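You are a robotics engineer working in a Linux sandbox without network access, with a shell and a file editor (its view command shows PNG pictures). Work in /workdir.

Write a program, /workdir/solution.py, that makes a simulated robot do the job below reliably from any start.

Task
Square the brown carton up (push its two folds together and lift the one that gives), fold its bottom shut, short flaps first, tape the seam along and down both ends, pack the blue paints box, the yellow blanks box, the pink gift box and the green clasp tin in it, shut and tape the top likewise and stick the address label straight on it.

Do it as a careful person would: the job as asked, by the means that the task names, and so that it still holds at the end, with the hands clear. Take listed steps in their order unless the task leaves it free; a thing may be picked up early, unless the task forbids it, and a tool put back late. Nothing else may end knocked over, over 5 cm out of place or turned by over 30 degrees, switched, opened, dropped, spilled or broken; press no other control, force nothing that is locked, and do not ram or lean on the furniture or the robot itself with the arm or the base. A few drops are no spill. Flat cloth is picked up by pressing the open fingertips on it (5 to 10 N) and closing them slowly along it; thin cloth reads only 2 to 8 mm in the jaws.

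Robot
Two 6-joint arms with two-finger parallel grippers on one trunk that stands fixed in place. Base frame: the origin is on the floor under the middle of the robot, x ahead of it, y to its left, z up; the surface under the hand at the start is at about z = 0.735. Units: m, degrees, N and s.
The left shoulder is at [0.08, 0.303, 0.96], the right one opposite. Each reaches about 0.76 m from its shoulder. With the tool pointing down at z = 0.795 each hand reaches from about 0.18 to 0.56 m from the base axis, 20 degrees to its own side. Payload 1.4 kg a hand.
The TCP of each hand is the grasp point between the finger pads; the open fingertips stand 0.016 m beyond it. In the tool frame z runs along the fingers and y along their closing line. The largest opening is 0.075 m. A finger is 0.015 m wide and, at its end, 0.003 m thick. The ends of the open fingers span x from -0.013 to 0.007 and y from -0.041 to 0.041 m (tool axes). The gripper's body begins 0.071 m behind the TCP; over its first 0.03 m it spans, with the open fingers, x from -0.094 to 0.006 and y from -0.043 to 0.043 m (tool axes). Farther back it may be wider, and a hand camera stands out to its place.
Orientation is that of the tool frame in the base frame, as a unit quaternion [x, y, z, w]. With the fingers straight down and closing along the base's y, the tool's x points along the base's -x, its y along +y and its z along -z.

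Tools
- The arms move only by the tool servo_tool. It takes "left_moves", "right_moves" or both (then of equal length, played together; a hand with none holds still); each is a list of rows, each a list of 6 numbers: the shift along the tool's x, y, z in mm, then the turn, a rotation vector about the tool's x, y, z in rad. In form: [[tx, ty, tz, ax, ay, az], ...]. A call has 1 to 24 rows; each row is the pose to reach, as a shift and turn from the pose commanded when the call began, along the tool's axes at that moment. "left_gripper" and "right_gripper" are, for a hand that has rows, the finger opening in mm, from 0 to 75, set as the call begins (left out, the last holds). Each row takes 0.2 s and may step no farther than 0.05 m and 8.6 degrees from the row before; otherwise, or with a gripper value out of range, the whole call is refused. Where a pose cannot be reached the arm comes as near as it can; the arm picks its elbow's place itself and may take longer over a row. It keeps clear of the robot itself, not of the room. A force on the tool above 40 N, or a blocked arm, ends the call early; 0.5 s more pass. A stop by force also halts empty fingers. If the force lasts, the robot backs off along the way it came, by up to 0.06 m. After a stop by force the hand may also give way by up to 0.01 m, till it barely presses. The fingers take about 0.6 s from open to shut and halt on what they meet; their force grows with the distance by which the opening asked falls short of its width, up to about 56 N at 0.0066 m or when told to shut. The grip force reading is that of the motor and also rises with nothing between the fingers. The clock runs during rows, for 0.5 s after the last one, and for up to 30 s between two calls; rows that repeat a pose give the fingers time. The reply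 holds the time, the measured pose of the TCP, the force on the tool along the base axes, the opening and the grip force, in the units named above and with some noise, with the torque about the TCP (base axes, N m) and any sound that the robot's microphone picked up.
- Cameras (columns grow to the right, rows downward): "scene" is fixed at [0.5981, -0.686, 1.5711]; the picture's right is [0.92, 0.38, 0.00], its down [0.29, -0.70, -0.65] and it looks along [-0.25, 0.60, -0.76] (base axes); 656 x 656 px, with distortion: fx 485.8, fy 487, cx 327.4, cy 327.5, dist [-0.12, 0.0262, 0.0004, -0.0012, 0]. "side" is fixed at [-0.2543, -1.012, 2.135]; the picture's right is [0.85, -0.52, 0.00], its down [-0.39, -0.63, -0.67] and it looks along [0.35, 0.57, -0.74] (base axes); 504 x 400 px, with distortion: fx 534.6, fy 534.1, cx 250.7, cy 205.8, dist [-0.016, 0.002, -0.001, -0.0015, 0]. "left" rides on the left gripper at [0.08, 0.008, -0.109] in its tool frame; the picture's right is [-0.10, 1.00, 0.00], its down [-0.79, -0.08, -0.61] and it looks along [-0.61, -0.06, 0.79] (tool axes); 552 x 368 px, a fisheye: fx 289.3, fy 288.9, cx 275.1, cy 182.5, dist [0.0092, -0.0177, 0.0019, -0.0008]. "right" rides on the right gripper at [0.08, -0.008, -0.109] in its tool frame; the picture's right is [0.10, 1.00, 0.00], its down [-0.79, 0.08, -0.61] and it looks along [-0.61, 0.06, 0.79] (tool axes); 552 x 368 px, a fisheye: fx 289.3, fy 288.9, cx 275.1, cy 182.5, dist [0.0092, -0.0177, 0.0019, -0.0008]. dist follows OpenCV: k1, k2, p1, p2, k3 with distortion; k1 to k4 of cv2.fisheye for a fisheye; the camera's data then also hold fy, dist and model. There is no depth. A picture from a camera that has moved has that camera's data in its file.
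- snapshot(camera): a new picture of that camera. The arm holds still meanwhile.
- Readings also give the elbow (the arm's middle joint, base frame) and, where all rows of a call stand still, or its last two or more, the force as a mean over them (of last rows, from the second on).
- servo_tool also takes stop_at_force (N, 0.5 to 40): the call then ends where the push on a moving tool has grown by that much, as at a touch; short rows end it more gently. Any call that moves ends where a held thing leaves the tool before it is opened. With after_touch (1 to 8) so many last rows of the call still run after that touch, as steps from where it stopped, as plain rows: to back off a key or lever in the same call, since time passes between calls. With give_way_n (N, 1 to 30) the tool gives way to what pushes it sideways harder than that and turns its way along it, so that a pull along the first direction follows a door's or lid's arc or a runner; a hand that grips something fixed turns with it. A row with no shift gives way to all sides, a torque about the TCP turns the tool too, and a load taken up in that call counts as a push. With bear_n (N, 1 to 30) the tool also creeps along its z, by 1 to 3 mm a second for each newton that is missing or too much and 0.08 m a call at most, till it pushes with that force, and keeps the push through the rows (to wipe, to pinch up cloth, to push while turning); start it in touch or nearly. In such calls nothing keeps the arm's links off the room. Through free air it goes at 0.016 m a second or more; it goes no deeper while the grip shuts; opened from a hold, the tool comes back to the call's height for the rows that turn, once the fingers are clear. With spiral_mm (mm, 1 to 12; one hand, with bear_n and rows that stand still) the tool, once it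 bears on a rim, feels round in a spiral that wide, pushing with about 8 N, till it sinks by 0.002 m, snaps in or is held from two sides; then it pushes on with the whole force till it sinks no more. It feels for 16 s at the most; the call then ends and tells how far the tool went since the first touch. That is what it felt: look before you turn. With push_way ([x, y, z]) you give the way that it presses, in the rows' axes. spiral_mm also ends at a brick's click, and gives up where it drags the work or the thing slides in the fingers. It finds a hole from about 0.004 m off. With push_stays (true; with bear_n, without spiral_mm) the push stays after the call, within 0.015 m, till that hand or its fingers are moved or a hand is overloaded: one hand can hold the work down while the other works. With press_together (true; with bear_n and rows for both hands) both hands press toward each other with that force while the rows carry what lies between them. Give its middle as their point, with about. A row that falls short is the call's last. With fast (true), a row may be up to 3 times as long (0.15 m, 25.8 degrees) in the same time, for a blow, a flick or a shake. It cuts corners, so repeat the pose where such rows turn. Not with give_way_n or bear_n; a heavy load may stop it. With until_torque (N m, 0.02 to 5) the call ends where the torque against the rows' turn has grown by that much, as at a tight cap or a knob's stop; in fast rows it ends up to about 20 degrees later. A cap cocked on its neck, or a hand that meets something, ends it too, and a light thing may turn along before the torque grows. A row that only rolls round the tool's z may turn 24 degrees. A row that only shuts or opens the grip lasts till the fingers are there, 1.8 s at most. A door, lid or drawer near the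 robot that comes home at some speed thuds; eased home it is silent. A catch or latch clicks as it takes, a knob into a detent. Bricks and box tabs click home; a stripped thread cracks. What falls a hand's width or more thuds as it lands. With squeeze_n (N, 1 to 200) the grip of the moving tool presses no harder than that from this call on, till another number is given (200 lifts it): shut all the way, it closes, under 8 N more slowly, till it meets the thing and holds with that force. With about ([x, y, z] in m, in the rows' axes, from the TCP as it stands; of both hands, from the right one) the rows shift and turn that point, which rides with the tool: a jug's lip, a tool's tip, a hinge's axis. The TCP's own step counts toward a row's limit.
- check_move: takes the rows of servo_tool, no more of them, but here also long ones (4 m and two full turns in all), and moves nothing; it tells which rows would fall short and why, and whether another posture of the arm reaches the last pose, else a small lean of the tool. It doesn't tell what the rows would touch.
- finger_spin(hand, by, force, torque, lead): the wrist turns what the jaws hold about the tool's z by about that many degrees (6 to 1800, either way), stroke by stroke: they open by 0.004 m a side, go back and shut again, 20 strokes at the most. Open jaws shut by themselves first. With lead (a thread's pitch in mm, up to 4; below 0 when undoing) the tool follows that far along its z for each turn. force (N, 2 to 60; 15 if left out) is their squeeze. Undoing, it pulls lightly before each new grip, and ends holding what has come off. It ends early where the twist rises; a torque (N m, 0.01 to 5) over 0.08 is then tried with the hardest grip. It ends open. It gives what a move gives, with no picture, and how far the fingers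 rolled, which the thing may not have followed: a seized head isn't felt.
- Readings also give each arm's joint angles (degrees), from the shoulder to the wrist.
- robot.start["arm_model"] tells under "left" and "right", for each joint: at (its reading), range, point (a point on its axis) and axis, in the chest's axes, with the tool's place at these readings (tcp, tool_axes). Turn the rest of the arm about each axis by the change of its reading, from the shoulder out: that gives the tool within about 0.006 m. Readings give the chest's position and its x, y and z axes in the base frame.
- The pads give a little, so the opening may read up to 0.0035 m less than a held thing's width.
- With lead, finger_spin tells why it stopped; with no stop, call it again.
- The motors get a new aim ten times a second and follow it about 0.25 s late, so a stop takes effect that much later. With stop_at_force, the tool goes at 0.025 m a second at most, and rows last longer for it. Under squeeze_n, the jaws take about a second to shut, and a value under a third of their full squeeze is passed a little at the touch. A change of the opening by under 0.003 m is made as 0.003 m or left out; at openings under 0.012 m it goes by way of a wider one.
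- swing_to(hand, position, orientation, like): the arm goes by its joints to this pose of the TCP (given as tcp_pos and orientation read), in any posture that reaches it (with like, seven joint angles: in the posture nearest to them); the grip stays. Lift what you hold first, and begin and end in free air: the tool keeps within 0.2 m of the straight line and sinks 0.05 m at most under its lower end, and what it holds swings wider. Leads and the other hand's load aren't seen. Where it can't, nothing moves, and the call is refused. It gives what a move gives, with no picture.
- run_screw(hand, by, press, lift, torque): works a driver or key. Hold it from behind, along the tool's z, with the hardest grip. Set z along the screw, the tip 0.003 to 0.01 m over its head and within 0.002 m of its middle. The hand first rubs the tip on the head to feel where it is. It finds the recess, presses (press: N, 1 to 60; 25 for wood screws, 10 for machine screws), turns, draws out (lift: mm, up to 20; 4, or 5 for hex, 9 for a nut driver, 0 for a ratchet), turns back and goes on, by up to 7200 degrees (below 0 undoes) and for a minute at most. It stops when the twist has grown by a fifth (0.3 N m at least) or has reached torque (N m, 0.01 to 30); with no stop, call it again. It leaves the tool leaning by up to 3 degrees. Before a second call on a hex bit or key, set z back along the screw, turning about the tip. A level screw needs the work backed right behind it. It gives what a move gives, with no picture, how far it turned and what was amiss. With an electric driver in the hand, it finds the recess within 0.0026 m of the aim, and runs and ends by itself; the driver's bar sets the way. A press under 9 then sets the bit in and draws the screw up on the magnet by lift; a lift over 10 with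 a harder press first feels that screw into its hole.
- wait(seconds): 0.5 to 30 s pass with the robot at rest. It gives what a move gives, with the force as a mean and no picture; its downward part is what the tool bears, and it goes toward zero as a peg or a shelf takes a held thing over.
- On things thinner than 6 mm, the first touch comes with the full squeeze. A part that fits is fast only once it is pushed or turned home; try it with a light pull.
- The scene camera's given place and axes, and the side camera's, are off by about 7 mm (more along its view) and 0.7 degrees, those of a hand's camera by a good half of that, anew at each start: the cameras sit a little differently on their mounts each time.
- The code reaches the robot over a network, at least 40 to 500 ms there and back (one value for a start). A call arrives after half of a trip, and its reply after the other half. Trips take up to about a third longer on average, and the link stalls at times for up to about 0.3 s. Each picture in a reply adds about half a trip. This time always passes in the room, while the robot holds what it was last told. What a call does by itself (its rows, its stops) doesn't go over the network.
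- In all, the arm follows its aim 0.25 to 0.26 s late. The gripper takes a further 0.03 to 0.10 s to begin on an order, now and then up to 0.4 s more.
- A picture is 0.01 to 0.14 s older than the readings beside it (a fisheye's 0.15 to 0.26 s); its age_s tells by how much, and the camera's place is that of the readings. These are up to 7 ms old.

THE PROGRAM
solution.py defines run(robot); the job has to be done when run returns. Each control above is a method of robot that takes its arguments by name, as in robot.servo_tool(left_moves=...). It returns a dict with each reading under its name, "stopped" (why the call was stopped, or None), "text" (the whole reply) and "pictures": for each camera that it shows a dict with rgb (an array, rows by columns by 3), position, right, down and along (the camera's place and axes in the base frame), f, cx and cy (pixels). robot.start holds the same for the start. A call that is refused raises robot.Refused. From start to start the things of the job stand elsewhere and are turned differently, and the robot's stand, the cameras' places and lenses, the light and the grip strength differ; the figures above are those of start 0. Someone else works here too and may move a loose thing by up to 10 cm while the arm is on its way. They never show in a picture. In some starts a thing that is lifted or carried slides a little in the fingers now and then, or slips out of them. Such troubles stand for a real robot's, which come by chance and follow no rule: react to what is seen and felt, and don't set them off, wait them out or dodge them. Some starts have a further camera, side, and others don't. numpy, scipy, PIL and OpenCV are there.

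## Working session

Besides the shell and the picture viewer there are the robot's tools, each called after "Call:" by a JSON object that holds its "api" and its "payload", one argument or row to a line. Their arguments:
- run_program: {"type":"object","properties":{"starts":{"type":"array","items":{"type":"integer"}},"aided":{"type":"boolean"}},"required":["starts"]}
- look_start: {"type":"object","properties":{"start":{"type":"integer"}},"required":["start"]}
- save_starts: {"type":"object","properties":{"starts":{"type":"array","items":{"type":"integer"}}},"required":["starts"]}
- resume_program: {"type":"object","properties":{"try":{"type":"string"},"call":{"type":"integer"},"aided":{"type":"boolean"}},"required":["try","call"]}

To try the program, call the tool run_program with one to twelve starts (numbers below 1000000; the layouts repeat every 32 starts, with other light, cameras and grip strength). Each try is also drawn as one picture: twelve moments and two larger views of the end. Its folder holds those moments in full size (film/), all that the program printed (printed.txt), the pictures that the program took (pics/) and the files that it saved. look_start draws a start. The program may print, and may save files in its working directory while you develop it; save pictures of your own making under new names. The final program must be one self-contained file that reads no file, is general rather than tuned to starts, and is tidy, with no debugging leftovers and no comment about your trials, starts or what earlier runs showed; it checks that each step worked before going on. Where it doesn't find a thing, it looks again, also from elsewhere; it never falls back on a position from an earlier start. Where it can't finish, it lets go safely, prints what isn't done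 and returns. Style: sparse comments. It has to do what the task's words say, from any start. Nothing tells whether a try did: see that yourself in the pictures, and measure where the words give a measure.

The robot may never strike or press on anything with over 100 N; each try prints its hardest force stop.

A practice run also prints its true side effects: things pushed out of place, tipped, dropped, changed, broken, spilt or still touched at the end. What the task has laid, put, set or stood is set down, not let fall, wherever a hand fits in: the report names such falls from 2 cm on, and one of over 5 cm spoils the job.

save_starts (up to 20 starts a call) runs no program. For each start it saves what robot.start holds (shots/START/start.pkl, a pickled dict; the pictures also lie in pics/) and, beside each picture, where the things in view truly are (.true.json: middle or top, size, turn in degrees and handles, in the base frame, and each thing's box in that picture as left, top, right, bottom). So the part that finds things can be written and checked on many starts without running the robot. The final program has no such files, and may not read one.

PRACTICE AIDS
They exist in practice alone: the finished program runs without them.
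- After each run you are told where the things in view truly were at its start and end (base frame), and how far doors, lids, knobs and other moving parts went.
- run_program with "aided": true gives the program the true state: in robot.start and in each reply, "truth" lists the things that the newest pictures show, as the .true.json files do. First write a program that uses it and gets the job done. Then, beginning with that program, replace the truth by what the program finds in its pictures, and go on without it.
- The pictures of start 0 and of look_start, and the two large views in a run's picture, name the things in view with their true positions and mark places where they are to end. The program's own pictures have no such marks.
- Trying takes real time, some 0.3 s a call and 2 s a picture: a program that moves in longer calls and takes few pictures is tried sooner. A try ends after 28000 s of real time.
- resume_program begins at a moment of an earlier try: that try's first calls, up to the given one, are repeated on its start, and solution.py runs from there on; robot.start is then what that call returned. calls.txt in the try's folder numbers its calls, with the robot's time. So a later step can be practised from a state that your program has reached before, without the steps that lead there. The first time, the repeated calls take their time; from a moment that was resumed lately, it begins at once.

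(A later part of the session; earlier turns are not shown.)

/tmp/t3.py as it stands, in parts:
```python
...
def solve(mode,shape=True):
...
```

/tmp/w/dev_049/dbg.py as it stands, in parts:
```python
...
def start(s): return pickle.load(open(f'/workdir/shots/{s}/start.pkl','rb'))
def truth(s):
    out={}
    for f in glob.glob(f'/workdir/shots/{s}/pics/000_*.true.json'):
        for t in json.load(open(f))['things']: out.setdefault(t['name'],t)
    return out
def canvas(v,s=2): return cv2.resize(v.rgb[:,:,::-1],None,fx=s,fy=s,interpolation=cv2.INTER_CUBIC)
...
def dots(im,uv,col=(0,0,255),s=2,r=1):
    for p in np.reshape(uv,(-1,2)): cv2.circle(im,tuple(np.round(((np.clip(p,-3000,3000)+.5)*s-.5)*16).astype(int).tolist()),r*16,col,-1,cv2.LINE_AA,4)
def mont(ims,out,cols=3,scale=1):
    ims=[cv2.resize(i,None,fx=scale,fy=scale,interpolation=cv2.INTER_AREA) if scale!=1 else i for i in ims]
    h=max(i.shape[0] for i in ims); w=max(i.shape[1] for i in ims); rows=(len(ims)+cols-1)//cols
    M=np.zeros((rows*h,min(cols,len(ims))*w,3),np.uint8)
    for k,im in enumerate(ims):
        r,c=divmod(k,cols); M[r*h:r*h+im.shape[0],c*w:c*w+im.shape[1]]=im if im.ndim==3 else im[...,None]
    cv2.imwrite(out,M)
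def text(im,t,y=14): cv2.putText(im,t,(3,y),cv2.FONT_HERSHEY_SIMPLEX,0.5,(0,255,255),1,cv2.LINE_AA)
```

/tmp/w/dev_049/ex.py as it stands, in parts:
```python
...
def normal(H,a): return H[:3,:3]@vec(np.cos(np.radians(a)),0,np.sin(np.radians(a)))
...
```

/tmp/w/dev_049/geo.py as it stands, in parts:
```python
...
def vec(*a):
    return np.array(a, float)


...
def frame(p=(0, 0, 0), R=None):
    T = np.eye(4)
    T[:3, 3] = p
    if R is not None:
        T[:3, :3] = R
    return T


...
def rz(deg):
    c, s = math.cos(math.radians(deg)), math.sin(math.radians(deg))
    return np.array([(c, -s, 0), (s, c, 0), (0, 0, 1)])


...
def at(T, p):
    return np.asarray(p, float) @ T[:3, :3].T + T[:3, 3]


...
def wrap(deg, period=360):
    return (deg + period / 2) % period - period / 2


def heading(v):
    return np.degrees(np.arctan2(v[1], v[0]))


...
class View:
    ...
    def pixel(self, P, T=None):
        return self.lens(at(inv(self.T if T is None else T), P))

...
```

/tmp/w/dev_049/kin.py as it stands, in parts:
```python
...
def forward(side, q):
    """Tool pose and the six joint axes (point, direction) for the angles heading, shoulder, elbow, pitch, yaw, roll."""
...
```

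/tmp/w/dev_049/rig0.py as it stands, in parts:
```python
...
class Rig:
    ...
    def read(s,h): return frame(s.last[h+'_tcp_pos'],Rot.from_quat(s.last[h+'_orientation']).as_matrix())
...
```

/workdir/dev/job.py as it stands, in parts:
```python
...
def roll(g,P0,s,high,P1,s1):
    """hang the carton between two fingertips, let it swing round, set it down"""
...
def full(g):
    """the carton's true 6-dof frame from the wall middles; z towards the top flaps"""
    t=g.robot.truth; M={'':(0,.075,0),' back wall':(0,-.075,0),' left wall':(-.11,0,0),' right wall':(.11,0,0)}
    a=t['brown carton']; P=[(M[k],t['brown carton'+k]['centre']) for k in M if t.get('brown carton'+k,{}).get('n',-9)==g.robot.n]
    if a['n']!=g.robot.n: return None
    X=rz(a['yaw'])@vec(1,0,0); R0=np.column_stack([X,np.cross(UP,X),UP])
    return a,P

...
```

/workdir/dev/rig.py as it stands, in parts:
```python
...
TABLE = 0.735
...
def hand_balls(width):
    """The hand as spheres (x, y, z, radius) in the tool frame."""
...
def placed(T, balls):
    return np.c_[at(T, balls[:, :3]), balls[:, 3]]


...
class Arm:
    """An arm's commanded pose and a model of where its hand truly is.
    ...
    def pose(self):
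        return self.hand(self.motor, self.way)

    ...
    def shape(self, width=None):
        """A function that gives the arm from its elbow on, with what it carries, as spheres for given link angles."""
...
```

View /workdir/v/a.png

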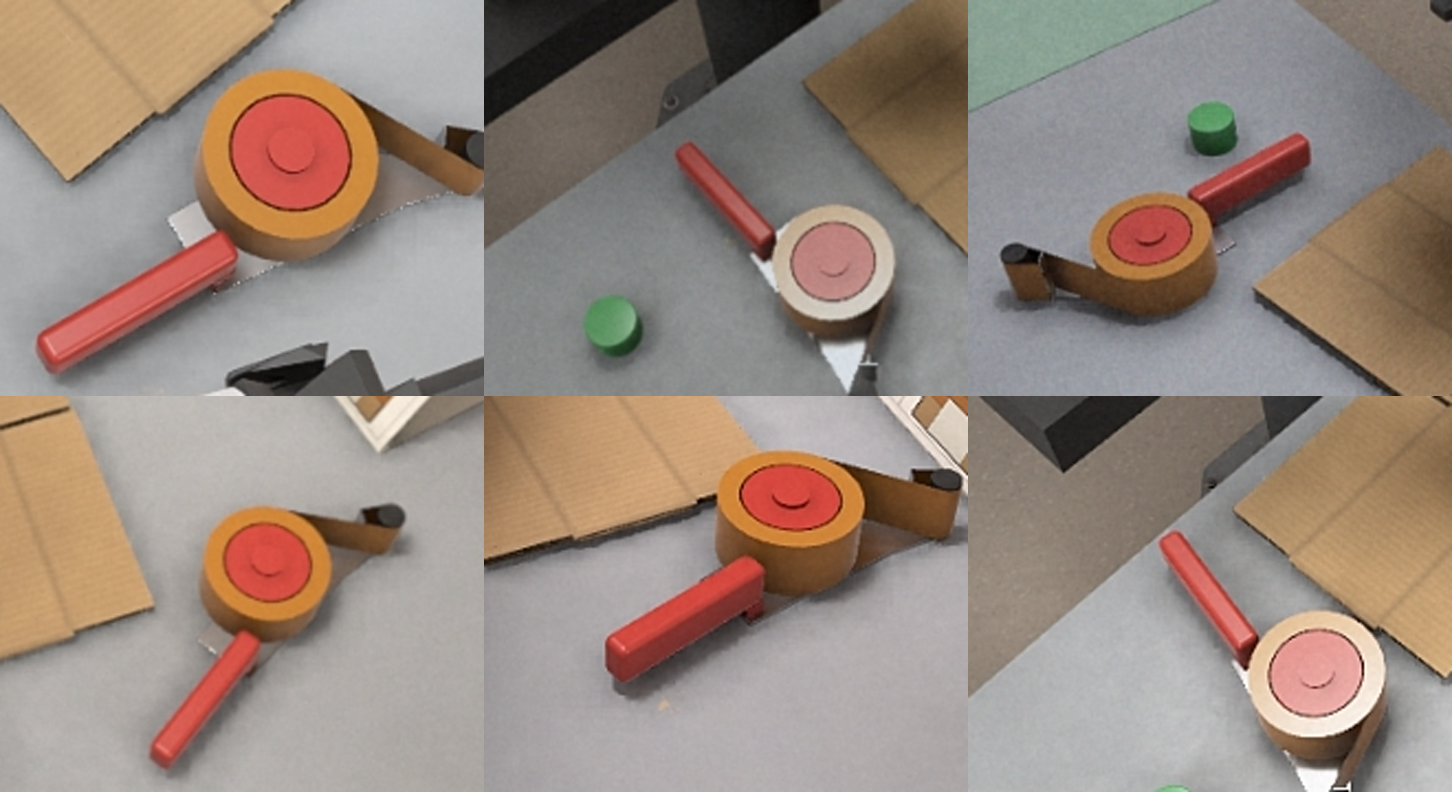

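```bash
cd /workdir; mkdir -p old; cp -r dev old/dev1; cat > dev/see.py <<'E'
from rig import *

# Hue, its tolerance and the saturations at which a tint begins to count and counts fully, against the table's grey.
TINTS = {'card': (58, 13, 0.18, 0.31), 'tape': (62, 12, 0.48, 0.66), 'red': (11, 13, 0.12, 0.3), 'pink': (-14, 13, 0.08, 0.2),
         'yellow': (81, 9, 0.2, 0.4), 'green': (140, 15, 0.23, 0.36), 'blue': (212, 25, 0.06, 0.14)}


def ramp(x, low, high):
    return np.clip((x - low) / (high - low), 0, 1)


def units(v):
    return v / (np.linalg.norm(v, axis=-1, keepdims=True) + 1e-12)


def grid(xs, ys, z=0.0):
    return np.stack(np.broadcast_arrays(np.asarray(xs)[:, None], np.asarray(ys)[None], z), -1).astype(float)


def sample(image, uv):
    places = np.asarray(uv, np.float32).reshape(-1, 2)
    padded = np.resize(places, (len(places) // 1000 + 1, 1000, 2))
    values = cv2.remap(image, padded, None, cv2.INTER_LINEAR, borderMode=cv2.BORDER_REPLICATE)
    return values.reshape(-1, *image.shape[2:])[:len(places)].reshape(uv.shape[:-1] + image.shape[2:])


class Picture(View):
    """A view with its colours told against the table's, and the spheres of the robot that may hide things in it."""

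    def __init__(self, data, name, blind, cast=None):
        super().__init__(data, name)
        self.blind, self.maps = blind, {}
        smooth = cv2.GaussianBlur(self.rgb.astype(np.float32), (0, 0), 0.7) + 4
        chroma, grey = -np.diff(np.log(smooth), axis=2), smooth.mean(2)
        table = grid(np.linspace(0.3, 0.75, 40), np.linspace(-0.55, 0.5, 80), TABLE).reshape(-1, 3)
        uv = self.pixel(table[self.shows(table)])
        tints, greys = sample(chroma, uv), sample(grey, uv)
        self.cast = vec(0.03, 0.03) if cast is None else cast
        for radius in (0.16, 0.08, 0.05, 0.035, 0.035) if cast is None else (0.035,):
            plain = (np.abs(tints - self.cast).max(1) < radius) & (greys > 70)
            if cast is None and plain.any():
                self.cast = np.median(tints[plain], 0)
        self.grey = grey / (np.median(greys[plain]) if plain.sum() > 20 else 160)
        self.chroma = chroma - self.cast.astype(np.float32)
        self.colour = np.dstack([grey, -2 * np.diff(smooth, axis=2)])

    def tint(self, name):
        if name not in self.maps:
            a, b = self.chroma[..., 0], self.chroma[..., 1]
            strength = np.hypot(a, b)
            if name in TINTS:
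                hue, off, low, high = TINTS[name]
                match = ramp(np.abs(wrap(np.degrees(np.arctan2(b, a)) - hue)), off + 4, off - 4) * ramp(strength, low, high)
                match *= ramp(self.grey, 0.15, 0.3)
            else:
                low, high = {'white': (0.7, 1.35), 'dark': (0.7, 0.5), 'table': (0.4, 0.6)}[name]
                match = ramp(self.grey, low, high) * ramp(strength, *{'table': (0.1, 0.05)}.get(name, (0.35, 0.2)))
            self.maps[name] = match.astype(np.float32)
        return self.maps[name]

    def shows(self, P):
        eye, uv = self.T[:3, 3], self.pixel(P)
        far = np.linalg.norm(P - eye, axis=1)
        centres = self.blind[:, :3] - eye
        along = units(P - eye) @ centres.T
        reached = np.clip(along, 0, far[:, None])
        hidden = ((centres ** 2).sum(1) - 2 * along * reached + reached ** 2 < self.blind[:, 3] ** 2).any(1)
        ahead = (P - eye) @ self.T[:3, 2] > 0.3 * far
        return ~hidden & ahead & (uv > 3).all(1) & (uv < (self.w - 4, self.h - 4)).all(1)


def polygon(corners, size=16):
    return np.array(list(corners) + [corners[-1]] * (size - len(corners)), float)


def prism(tint, rim, low, high):
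    rim = np.asarray(rim, float)
    sides = [[(*a, low), (*b, low), (*b, high), (*a, high)] for a, b in zip(rim, np.roll(rim, -1, 0))]
    return [(tint, face) for face in sides + [[(*p, z) for p in rim] for z in (low, high)]]


def oblong(x0, x1, y0, y1):
    return [(x0, y0), (x1, y0), (x1, y1), (x0, y1)]


def circle(x, y, r):
    return [(x + 1.013 * r * np.cos(a), y + 1.013 * r * np.sin(a)) for a in np.arange(16) * np.pi / 8]


def planar(x, z=TABLE):
    return frame((x[0], x[1], z), rz(x[2]))


class Shape:
    """Convex faces with their tints; corners(x) places them by parameters that begin with x, y and yaw."""

    def __init__(self, faces, corners=None):
        size = max(len(face) for _, face in faces)
        self.tints = np.array([tint for tint, _ in faces])
        self.faces = np.array([polygon(face, size) for _, face in faces])
        self.corners = corners or (lambda x: at(planar(x), self.faces))

    def posed(self, pose):
        return Shape(list(zip(self.tints, self.faces)), lambda x: at(pose(x), self.faces))


class Outline:
    """Points on those edges of a shape that a picture should show."""

    def __init__(self, pic, shape, x, gap=4):
        self.pic, faces, eye = pic, shape.corners(x), pic.T[:3, 3]
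        edges = np.roll(faces, -1, 1) - faces
        middles, normals = faces.mean(1), units(np.cross(edges[:, 0], edges[:, 1]))
        inward = np.cross(normals[:, None], edges)
        pitch = np.linalg.norm(middles.mean(0) - eye) / pic.f[0]
        lengths = np.linalg.norm(edges, axis=2)
        counts = np.ceil(lengths / max(gap * pitch, lengths.sum() / 900)).astype(int).ravel()
        index = np.repeat(np.arange(counts.size), counts)
        share = ((np.arange(len(index)) - (np.cumsum(counts) - counts)[index] + 0.5) / counts[index])[:, None]
        f, k = np.divmod(index, faces.shape[1])
        P = faces[f, k] + share * edges[f, k]
        out = units(np.cross(edges[f, k], P - eye))
        out *= np.sign((out * (P - middles[f])).sum(1, keepdims=True)) * np.linalg.norm(P - eye, axis=1, keepdims=True) / pic.f[0]

        def first(Q):
            depth = ((middles - eye) * normals).sum(1) / ((Q - eye) @ normals.T + 1e-12)
            hits = eye + depth.T[..., None] * (Q - eye)
            within = (hits @ inward.transpose(0, 2, 1) - (faces * inward).sum(2)[:, None] > -1e-12).all(2).T
            depth = np.where(within & (depth > 0), depth, np.inf)
            return np.where(depth.min(1) < np.inf, depth.argmin(1), -1), depth.min(1)

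        (inner, _), (outer, depth) = first(P - 1.5 * out), first(P + 1.5 * out)
        alike = (outer >= 0) & (shape.tints[outer] == shape.tints[f])
        bent = np.abs((normals[outer] * normals[f]).sum(1)) < 0.8
        keep = (inner == f) & (depth > 0.985) & (~alike | bent) & pic.shows(P) & pic.shows(P + 3 * out)
        self.f, self.k, self.share, self.alike = f[keep], k[keep], share[keep], alike[keep]
        self.tints, self.P = shape.tints[self.f], P[keep]
        self.uv = pic.pixel(self.P)
        along = pic.pixel(self.P + 1e-3 * units(edges[f, k][keep])) - self.uv
        self.normal = units(along[:, ::-1] * (1, -1))
        self.normal *= np.sign(((pic.pixel(self.P + out[keep]) - self.uv) * self.normal).sum(1, keepdims=True))

    def pixels(self, faces):
        a, b = faces[self.f, self.k], faces[self.f, (self.k + 1) % faces.shape[1]]
        return self.pic.pixel(a + self.share * (b - a))

    def evidence(self, uv):
        found = np.zeros(uv.shape[:-1], np.float32)
        for tint in set(self.tints):
            found[self.tints == tint] = sample(self.pic.tint(tint), uv[self.tints == tint])
        return found

    def measure(self, reach):
        """How many pixels outside each point the picture's edge lies, and whether one was found."""
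        steps = np.arange(-reach - 2.5, reach + 2.6, 0.5)
        line = self.uv[:, None] + self.normal[:, None] * steps[:, None]
        colour, tint = sample(self.pic.colour, line), self.evidence(line)
        before, after = colour[:, 2:-8] + colour[:, 4:-6], colour[:, 6:-4] + colour[:, 8:-2]
        step = np.linalg.norm(before - after, axis=2)
        contrast = step / np.maximum(before[..., 0], after[..., 0]).clip(120)
        gate = tint[:, :-10] * np.where(self.alike[:, None], tint[:, 10:], 1 - 0.75 * tint[:, 10:])
        peak = (step > np.roll(step, 1, 1)) & (step >= np.roll(step, -1, 1))
        peak[:, [0, -1]] = False
        steps = steps[5:-5]
        score = peak * gate * np.minimum(contrast, 0.25) * (1 - 0.4 * (steps / reach) ** 2)
        i, best = np.arange(len(line)), score.argmax(1).clip(1, len(steps) - 2)
        a, b, c = (step[i, best + d] for d in (-1, 0, 1))
        offset = steps[best] + np.clip(0.25 * (a - c) / np.minimum(a - 2 * b + c, -1e-6), -0.25, 0.25)
        return offset, (score[i, best] > 0.045) & (~self.alike | (reach < 4))


def seek(pics, shape, x, shift, turns):
    """The best of all shifts and these turns of a shape, by its tint inside its outline and the lack of it outside."""
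    moves = grid(*[np.linspace(-shift, shift, 1 + 2 * min(9, int(shift / 0.004 + 1)))] * 2).reshape(-1, 3)
    best = (-np.inf, x)
    for yaw in turns:
        trial, score = np.r_[x[:2], x[2] + yaw, x[3:]], np.zeros(len(moves))
        for pic in pics:
            edge = Outline(pic, shape, trial)
            if len(edge.P):
                spacing = max(1.0, shift / 18 * pic.f[0] / np.linalg.norm(edge.P.mean(0) - pic.T[:3, 3]))
                uv = pic.pixel(edge.P[:, None] + moves)
                for d in (1.3 * spacing, 3 * spacing + 1):
                    across = d * edge.normal[:, None]
                    score += (edge.evidence(uv - across) - edge.evidence(uv + across))[~edge.alike].sum(0)
        best = max(best, (score.max(), np.r_[trial[:2] + moves[score.argmax(), :2], trial[2:]]), key=lambda b: b[0])
    return best[1]


class Fit:
    """A shape's parameters drawn onto the edges in pictures; support is the share of its outline that they bear out."""

    def __init__(self, pics, shape, x, spread, reaches=(6, 4, 3, 2.5), prior=None):
        x, spread = np.array(x, float), np.array(spread, float)
        prior, free = x.copy() if prior is None else prior, np.nonzero(spread)[0]
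        for reach in reaches:
            nudged = [shape.corners(x + 1e-3 * spread[i] * (np.arange(len(x)) == i)) for i in free]
            parts = []
            for pic in pics:
                edge = Outline(pic, shape, x)
                slopes = np.array([((edge.pixels(c) - edge.uv) * edge.normal).sum(1) * 1e3 for c in nudged]).T
                parts.append((slopes, *edge.measure(reach), ~edge.alike))
            slopes, offset, found, rim = (np.concatenate(p) for p in zip(*parts))
            step, lag = np.zeros(len(free)), (prior - x)[free] / spread[free]
            for scale in np.geomspace(reach, max(0.6, reach / 5), 8):
                weight = 0.5 * found / (1 + ((offset - slopes @ step) / scale) ** 2)
                self.sureness = slopes.T * weight @ slopes
                step = np.linalg.solve(self.sureness + np.eye(len(free)), slopes.T * weight @ offset + lag)
            x[free] += step * spread[free]
        self.x, self.sureness = x, self.sureness / np.outer(spread[free], spread[free])
        self.count = int((found & rim & (np.abs(offset - slopes @ step) < 1.5)).sum())
        self.support = self.count / max(rim.sum(), 12)
E
cat > dev/things.py <<'E'
from see import *

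HALF_LONG, HALF_SHORT, HALF_HIGH, FLAP, CARD = 0.11, 0.075, 0.052, 0.076, 0.0035
GOODS = {'blue': (0.095, 0.045, 0.038), 'yellow': (0.085, 0.05, 0.034), 'pink': (0.07, 0.05, 0.028), 'green': (0.047, 0.047, 0.034)}
LABEL_HIGH = 0.075


def flat_faces():
    """The carton lying flat: the fold that gives at -y, the bottom flaps at -x."""
    def face(x0, x1, y0, y1):
        return 'card', [(x, y, np.interp(y, (0.035, 0.185), (0.0128, 0.007))) for x, y in oblong(x0, x1, y0, y1)]

    faces = [face(-0.051, 0.051, -0.185, 0.035), face(-0.047, 0.047, 0.035, 0.185)]
    for s in (-1, 1):
        faces += [face(s * 0.051, s * 0.127, -0.182, 0.032), face(s * 0.047, s * 0.123, 0.038, 0.182)]
    return faces


def goods_faces(tint):
    long, wide, high = GOODS[tint]
    return prism(tint, circle(0, 0, long / 2) if long == wide else oblong(-long / 2, long / 2, -wide / 2, wide / 2), 0, high)


SHAPES = {tint: Shape(goods_faces(tint)) for tint in GOODS}
SHAPES['flat'] = Shape(flat_faces())
SHAPES['gun'] = Shape(prism('red', oblong(-0.152, -0.015, -0.032, -0.01), 0.011, 0.047) + prism('tape', circle(0.038, 0.006, 0.053), 0.005, 0.053)
                      + [('red', [(*p, 0.054) for p in circle(0.038, 0.006, 0.035)])])
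SHAPES['label'] = Shape([('white', [(*p, LABEL_HIGH) for p in oblong(-0.057, 0.057, -0.038, 0.038)])]
                        + prism('dark', oblong(-0.033, 0.085, -0.06, 0.06), 0, LABEL_HIGH - 0.002))
E
cat > dev/vt.py <<'E'
"""offline vision helpers"""
from things import *
from dbg import start,truth,canvas,dots,mont,text,line
import pickle,time
np.set_printoptions(precision=3,suppress=True,linewidth=200)
def blind(st,own=None,cal=None):
    out=[]
    for n,s in (('left',1),('right',-1)):
        a=Arm(n,s,st)
        if n==own: out.append(placed(a.read,hand_balls(a.width)[:30])+(0,0,0,.002)); continue
        P=forward(s,a.aim)[1]
        out+= [a.shape()(a.aim)+(0,0,0,.018),np.c_[np.linspace(P[0],P[2],8),np.full(8,.05)]]
    return np.vstack(out)
def pic(st,c): return Picture(st['pictures'][c],c,blind(st,c))
def show(p,shape,x,im=None,s=2,col=None):
    im=canvas(p,s) if im is None else im
    e=Outline(p,shape,x)
    if len(e.P):
        off,ok=e.measure(2.5)
        dots(im,e.uv[ok],col or (0,255,0),s); dots(im,e.uv[~ok],(0,0,255),s)
    return im
def crop(im,p,P,r,s=2):
    u,v=(p.pixel(np.array(P,float))*s).astype(int); r=int(r*s)
    return cv2.getRectSubPix(im,(2*r,2*r),(float(u),float(v)))
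NAMES={'blue':'blue paints box','yellow':'yellow blanks box','pink':'pink gift box','green':'green clasp tin','gun':'red tape gun','label':'address label'}
def true_x(T,k):
    if k=='flat':
        t=T.get('brown carton back wall')
        if not t: return None
        a=vec(*t['axis']); c=vec(*t['centre'])+.075*np.cross(a,(0,0,1)); return vec(c[0],c[1],heading(-a))
    t=T.get(NAMES[k])
    return None if not t else vec(*t['centre'][:2],t['yaw']+90*(k=='label'))
E
cat > /tmp/t.py <<'E'
import sys; sys.path.insert(0,'/workdir/dev')
from vt import *
ims=[]
for s in (10,7,29,3):
    st=start(s); T=truth(s); p=pic(st,'scene'); im=canvas(p,2); o=[]
    for k in SHAPES:
        x=true_x(T,k)
        if x is None: continue
        t=time.time(); x1=seek([p],SHAPES[k],x,.03,(-6,0,6)); t1=time.time(); f=Fit([p],SHAPES[k],x1,(.02,.02,10*(k!='green')))
        o.append('%s %s %.2f/%d %.2f+%.2fs'%(k,((f.x-x)*(1000,1000,1)).round(1),f.support,f.count,t1-t,time.time()-t1)); show(p,SHAPES[k],f.x,im)
    print(s,*o,sep='\n  '); ims.append(crop(im,p,(.45,.03,TABLE),230))
mont(ims,'/workdir/v/a.png',2,.8)
E
python3 /tmp/t.py
```

```text
10
  blue [ 1.3 12.9 -0.7] 0.91/31 0.02+0.01s
  yellow [ 0.1 10.5 -1. ] 0.97/33 0.01+0.01s
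  pink [ 2.7 10.4  0.8] 0.83/25 0.01+0.00s
  green [ 0.1 -2.3 -6. ] 1.00/42 0.02+0.01s
  flat [ 2.8  6.8 -0.3] 0.79/135 0.02+0.01s
  gun [-2.6  1.8 -2. ] 0.34/48 0.04+0.01s
  label [ 4.5 11.4 -0.7] 0.71/68 0.02+0.01s
7
  blue [-30.4 -17.4   0.3] 0.78/25 0.01+0.01s
  yellow [-28.9 -15.5   0.4] 0.94/45 0.02+0.01s
  pink [-28.1 -14.2   0.5] 0.96/46 0.01+0.01s
  green [-30. -30.  -6.] 0.00/0 0.00+0.01s
  gun [-24.7  -9.4   1.4] 0.74/108 0.04+0.02s
  label [-32.1 -16.4  -0.1] 0.85/121 0.02+0.01s
29
  blue [ 4.  -8.8  0.3] 0.85/47 0.02+0.01s
  yellow [  3.  -10.5   1. ] 0.89/41 0.02+0.01s
  pink [ 2.2 -8.2  0.9] 1.00/48 0.02+0.01s
  green [ 10.1 -21.7   6. ] 1.00/23 0.02+0.01s
  flat [  5.6 -14.2   0.9] 0.80/160 0.02+0.01s
  label [ 2.9 -7.6  1. ] 0.67/104 0.03+0.01s
3
  blue [-9.5 18.9 -1. ] 1.00/17 0.01+0.01s
  yellow [-8.  15.5  0.6] 1.00/24 0.01+0.01s
  pink [-11.2  18.7   6. ] 0.00/0 0.01+0.00s
  green [-6.4 13.3  0. ] 1.00/48 0.02+0.01s
  flat [-7.  15.8  0.4] 0.92/185 0.02+0.01s
  label [-7.1 21.8  0.1] 0.85/95 0.02+0.01s
```

View /workdir/v/a.png

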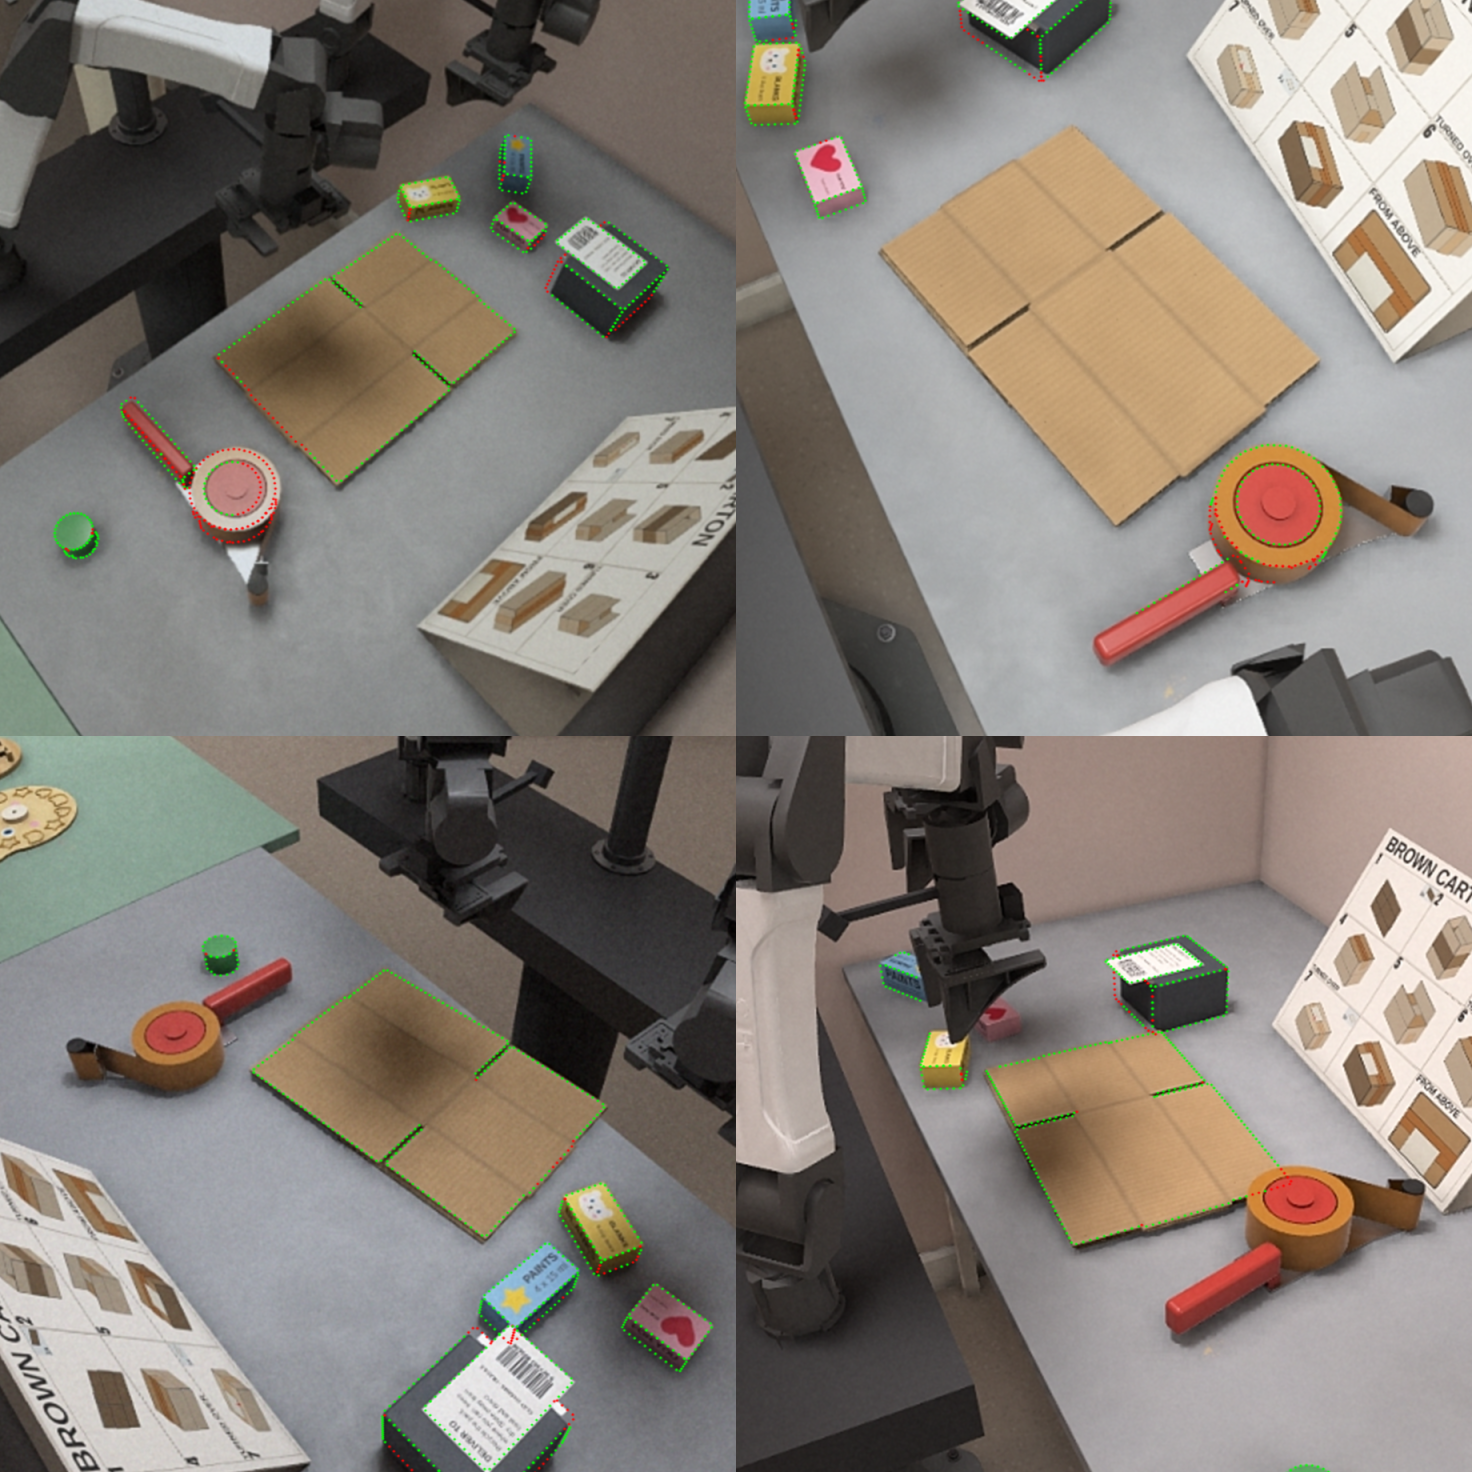

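```bash
cd /workdir; sed -i "s/'tape': (62, 12, 0.48, 0.66), /'tape': (62, 12, 0.48, 0.66), 'roll': (58, 16, 0.07, 0.2), /" dev/see.py; sed -i "s/prism('tape', circle(0.038/prism('roll', circle(0.038/" dev/things.py
cat >> dev/vt.py <<'E'
def true_pic(st,c,T):
    p=pic(st,c); faces=[]
    for k in ('blue','yellow','pink','green','flat','label'):
        x=true_x(T,k)
        if x is not None:
            S=SHAPES[k]; n=1 if k=='label' else 99
            faces+=list(zip(S.tints[:n],S.corners(x)[:n]))
    S=Shape(faces); M=frame((.45,.1,TABLE))
    D=lambda x:M@frame((x[0],x[1],x[3]),rz(x[2])@rx(x[4])@ry(x[5]))@inv(M)
    S=S.posed(D); x=seek([p],S,np.zeros(6),.04,(-1.5,0,1.5)); f=Fit([p],S,x,(.03,.03,2,.015,1,1),(8,6,4,3,2.5,2.5))
    p.T=inv(D(f.x))@p.T; p.fit=f
    return p
E
cat > /tmp/t.py <<'E'
import sys; sys.path.insert(0,'/workdir/dev')
from vt import *
G,Lb=[],[]
for s in range(32):
    st=start(s); T=truth(s)
    for c in ('scene','side'):
        p=true_pic(st,c,T)
        if p.fit.support<.55 or p.fit.count<150: print(s,c,'weak',round(p.fit.support,2),p.fit.count); continue
        for k,L in (('gun',G),('label',Lb)):
            x=true_x(T,k)
            if x is not None and (c=='scene' or k=='gun'):
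                import copy; q=copy.copy(p); q.T=inv(planar(x,0))@p.T; q.blind=placed(inv(planar(x,0)),p.blind); L.append(q)
print(len(G),len(Lb))
def gun(x): return prism('red',oblong(*x[0:4]),x[4],x[5])+prism('roll',circle(*x[6:9]),x[9],x[10])+[('red',[(*p,x[12]) for p in circle(x[6],x[7],x[11])])]
x=vec(-.152,-.015,-.032,-.01,.011,.047,.038,.006,.053,.005,.053,.035,.054)
S=Shape(gun(x)); S.corners=lambda x:Shape(gun(x)).faces+(0,0,TABLE)
f=Fit(G,S,x,np.full(13,.01),(4,3,2.5,2.5)); print(f.x*1000,f.support)
ims=[crop(show(p,S,f.x,s=3),p,(0,0,TABLE+.03),85,3) for p in G[:4]]
def lab(x): return [('white',[(*p,x[4]) for p in oblong(*x[:4])])]+prism('dark',oblong(*x[5:9]),0,x[9])
x=vec(-.057,.057,-.038,.038,.075,-.02,.085,-.06,.06,.072)
S=Shape(lab(x)); S.corners=lambda x:Shape(lab(x)).faces+(0,0,TABLE)
f=Fit(Lb,S,x,np.full(10,.01),(6,4,3,2.5,2.5)); print(f.x*1000,f.support)
ims+=[crop(show(p,S,f.x,s=5),p,(0.02,0,TABLE+.05),51,5) for p in Lb[2:6]]
mont(ims,'/workdir/v/a.png',4,.7)
E
python3 /tmp/t.py
```

```text
0 side weak 0.96 133
2 side weak 0.91 129
5 side weak 0.92 135
6 side weak 0.98 118
7 side weak 0.94 145
9 side weak 0.9 101
10 side weak 0.96 110
21 side weak 0.94 104
22 side weak 0.98 126
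25 side weak 0.95 125
28 side weak 0.97 112
9 32
[-151.602  -22.692  -27.564   -7.699   16.035   43.143   37.068    9.367   53.975    6.601   53.799   36.303   54.074] 0.882745471877979
[-57.371  57.644 -38.739  38.427  75.477 -24.238  83.882 -59.305  59.205  72.62 ] 0.9281230382925298
```

View /workdir/v/a.png

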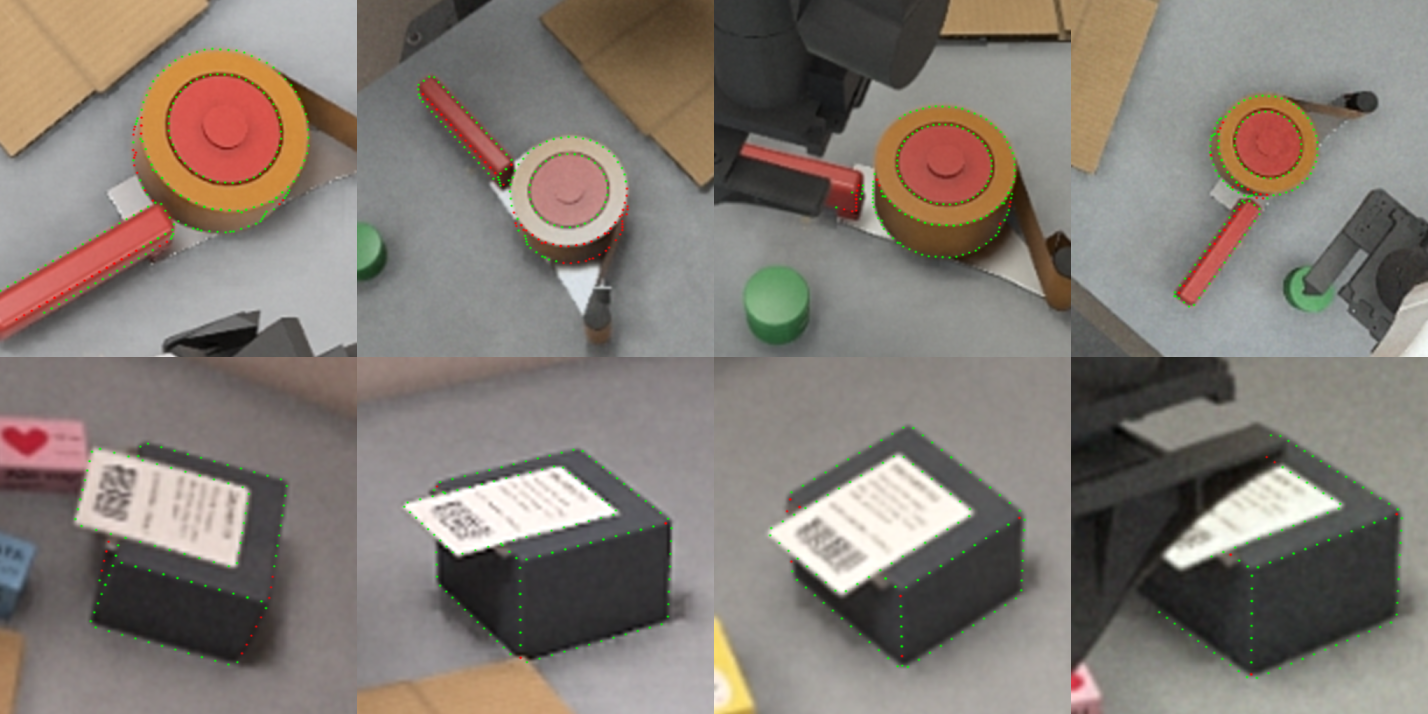

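```bash
cd /workdir; python3 - <<'E'
import re
s=open('dev/things.py').read()
i=s.index("SHAPES['gun']")
s=s[:i]+'''SHAPES['gun'] = Shape(prism('red', oblong(-0.152, -0.023, -0.028, -0.008), 0.016, 0.043)
                      + prism('roll', circle(0.037, 0.0094, 0.0535), 0.006, 0.054)
                      + [('red', [(*p, 0.0545) for p in circle(0.037, 0.0094, 0.036)])])
SHAPES['label'] = Shape([('white', [(*p, LABEL_HIGH) for p in oblong(-0.057, 0.057, -0.038, 0.038)])]
                        + prism('dark', oblong(-0.024, 0.084, -0.059, 0.059), 0, 0.0726))
'''
open('dev/things.py','w').write(s)
s=open('dev/vt.py').read()
s=s.replace("    return np.vstack(out)\ndef pic","    out.append(np.c_[grid((-.04,.05),np.linspace(-.36,.36,13),.92).reshape(-1,3),np.full(26,.075)]); out.append(np.array([(0,0,z,.05) for z in np.arange(1,1.7,.05)]))\n    return np.vstack(out)\ndef pic")
open('dev/vt.py','w').write(s)
E
cat > /tmp/t.py <<'E'
import sys; sys.path.insert(0,'/workdir/dev')
from vt import *
ims=[]
for s in (1,2,3,9,10,11,15,19,21,23,26,29):
    st=start(s); T=truth(s); p=true_pic(st,'scene',T)
    G=grid(np.arange(.95,.1,-.005),np.arange(.75,-.75,-.005),TABLE); P=G.reshape(-1,3); ok=p.shows(P).reshape(G.shape[:2]); uv=p.pixel(G)
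    ch=sample(p.chroma,uv); im=np.dstack([128+ch[...,1]*900,sample(p.grey,uv)*150,128+ch[...,0]*900]).clip(0,255).astype(np.uint8)*ok[...,None]
    im=np.vstack([im,np.repeat((sample(p.tint('table'),uv)*ok*255).astype(np.uint8)[...,None],3,2)]).copy(); text(im,str(s)); ims.append(im)
mont(ims,'/workdir/v/a.png',4)
E
python3 /tmp/t.py
```

```text
(no output)
```

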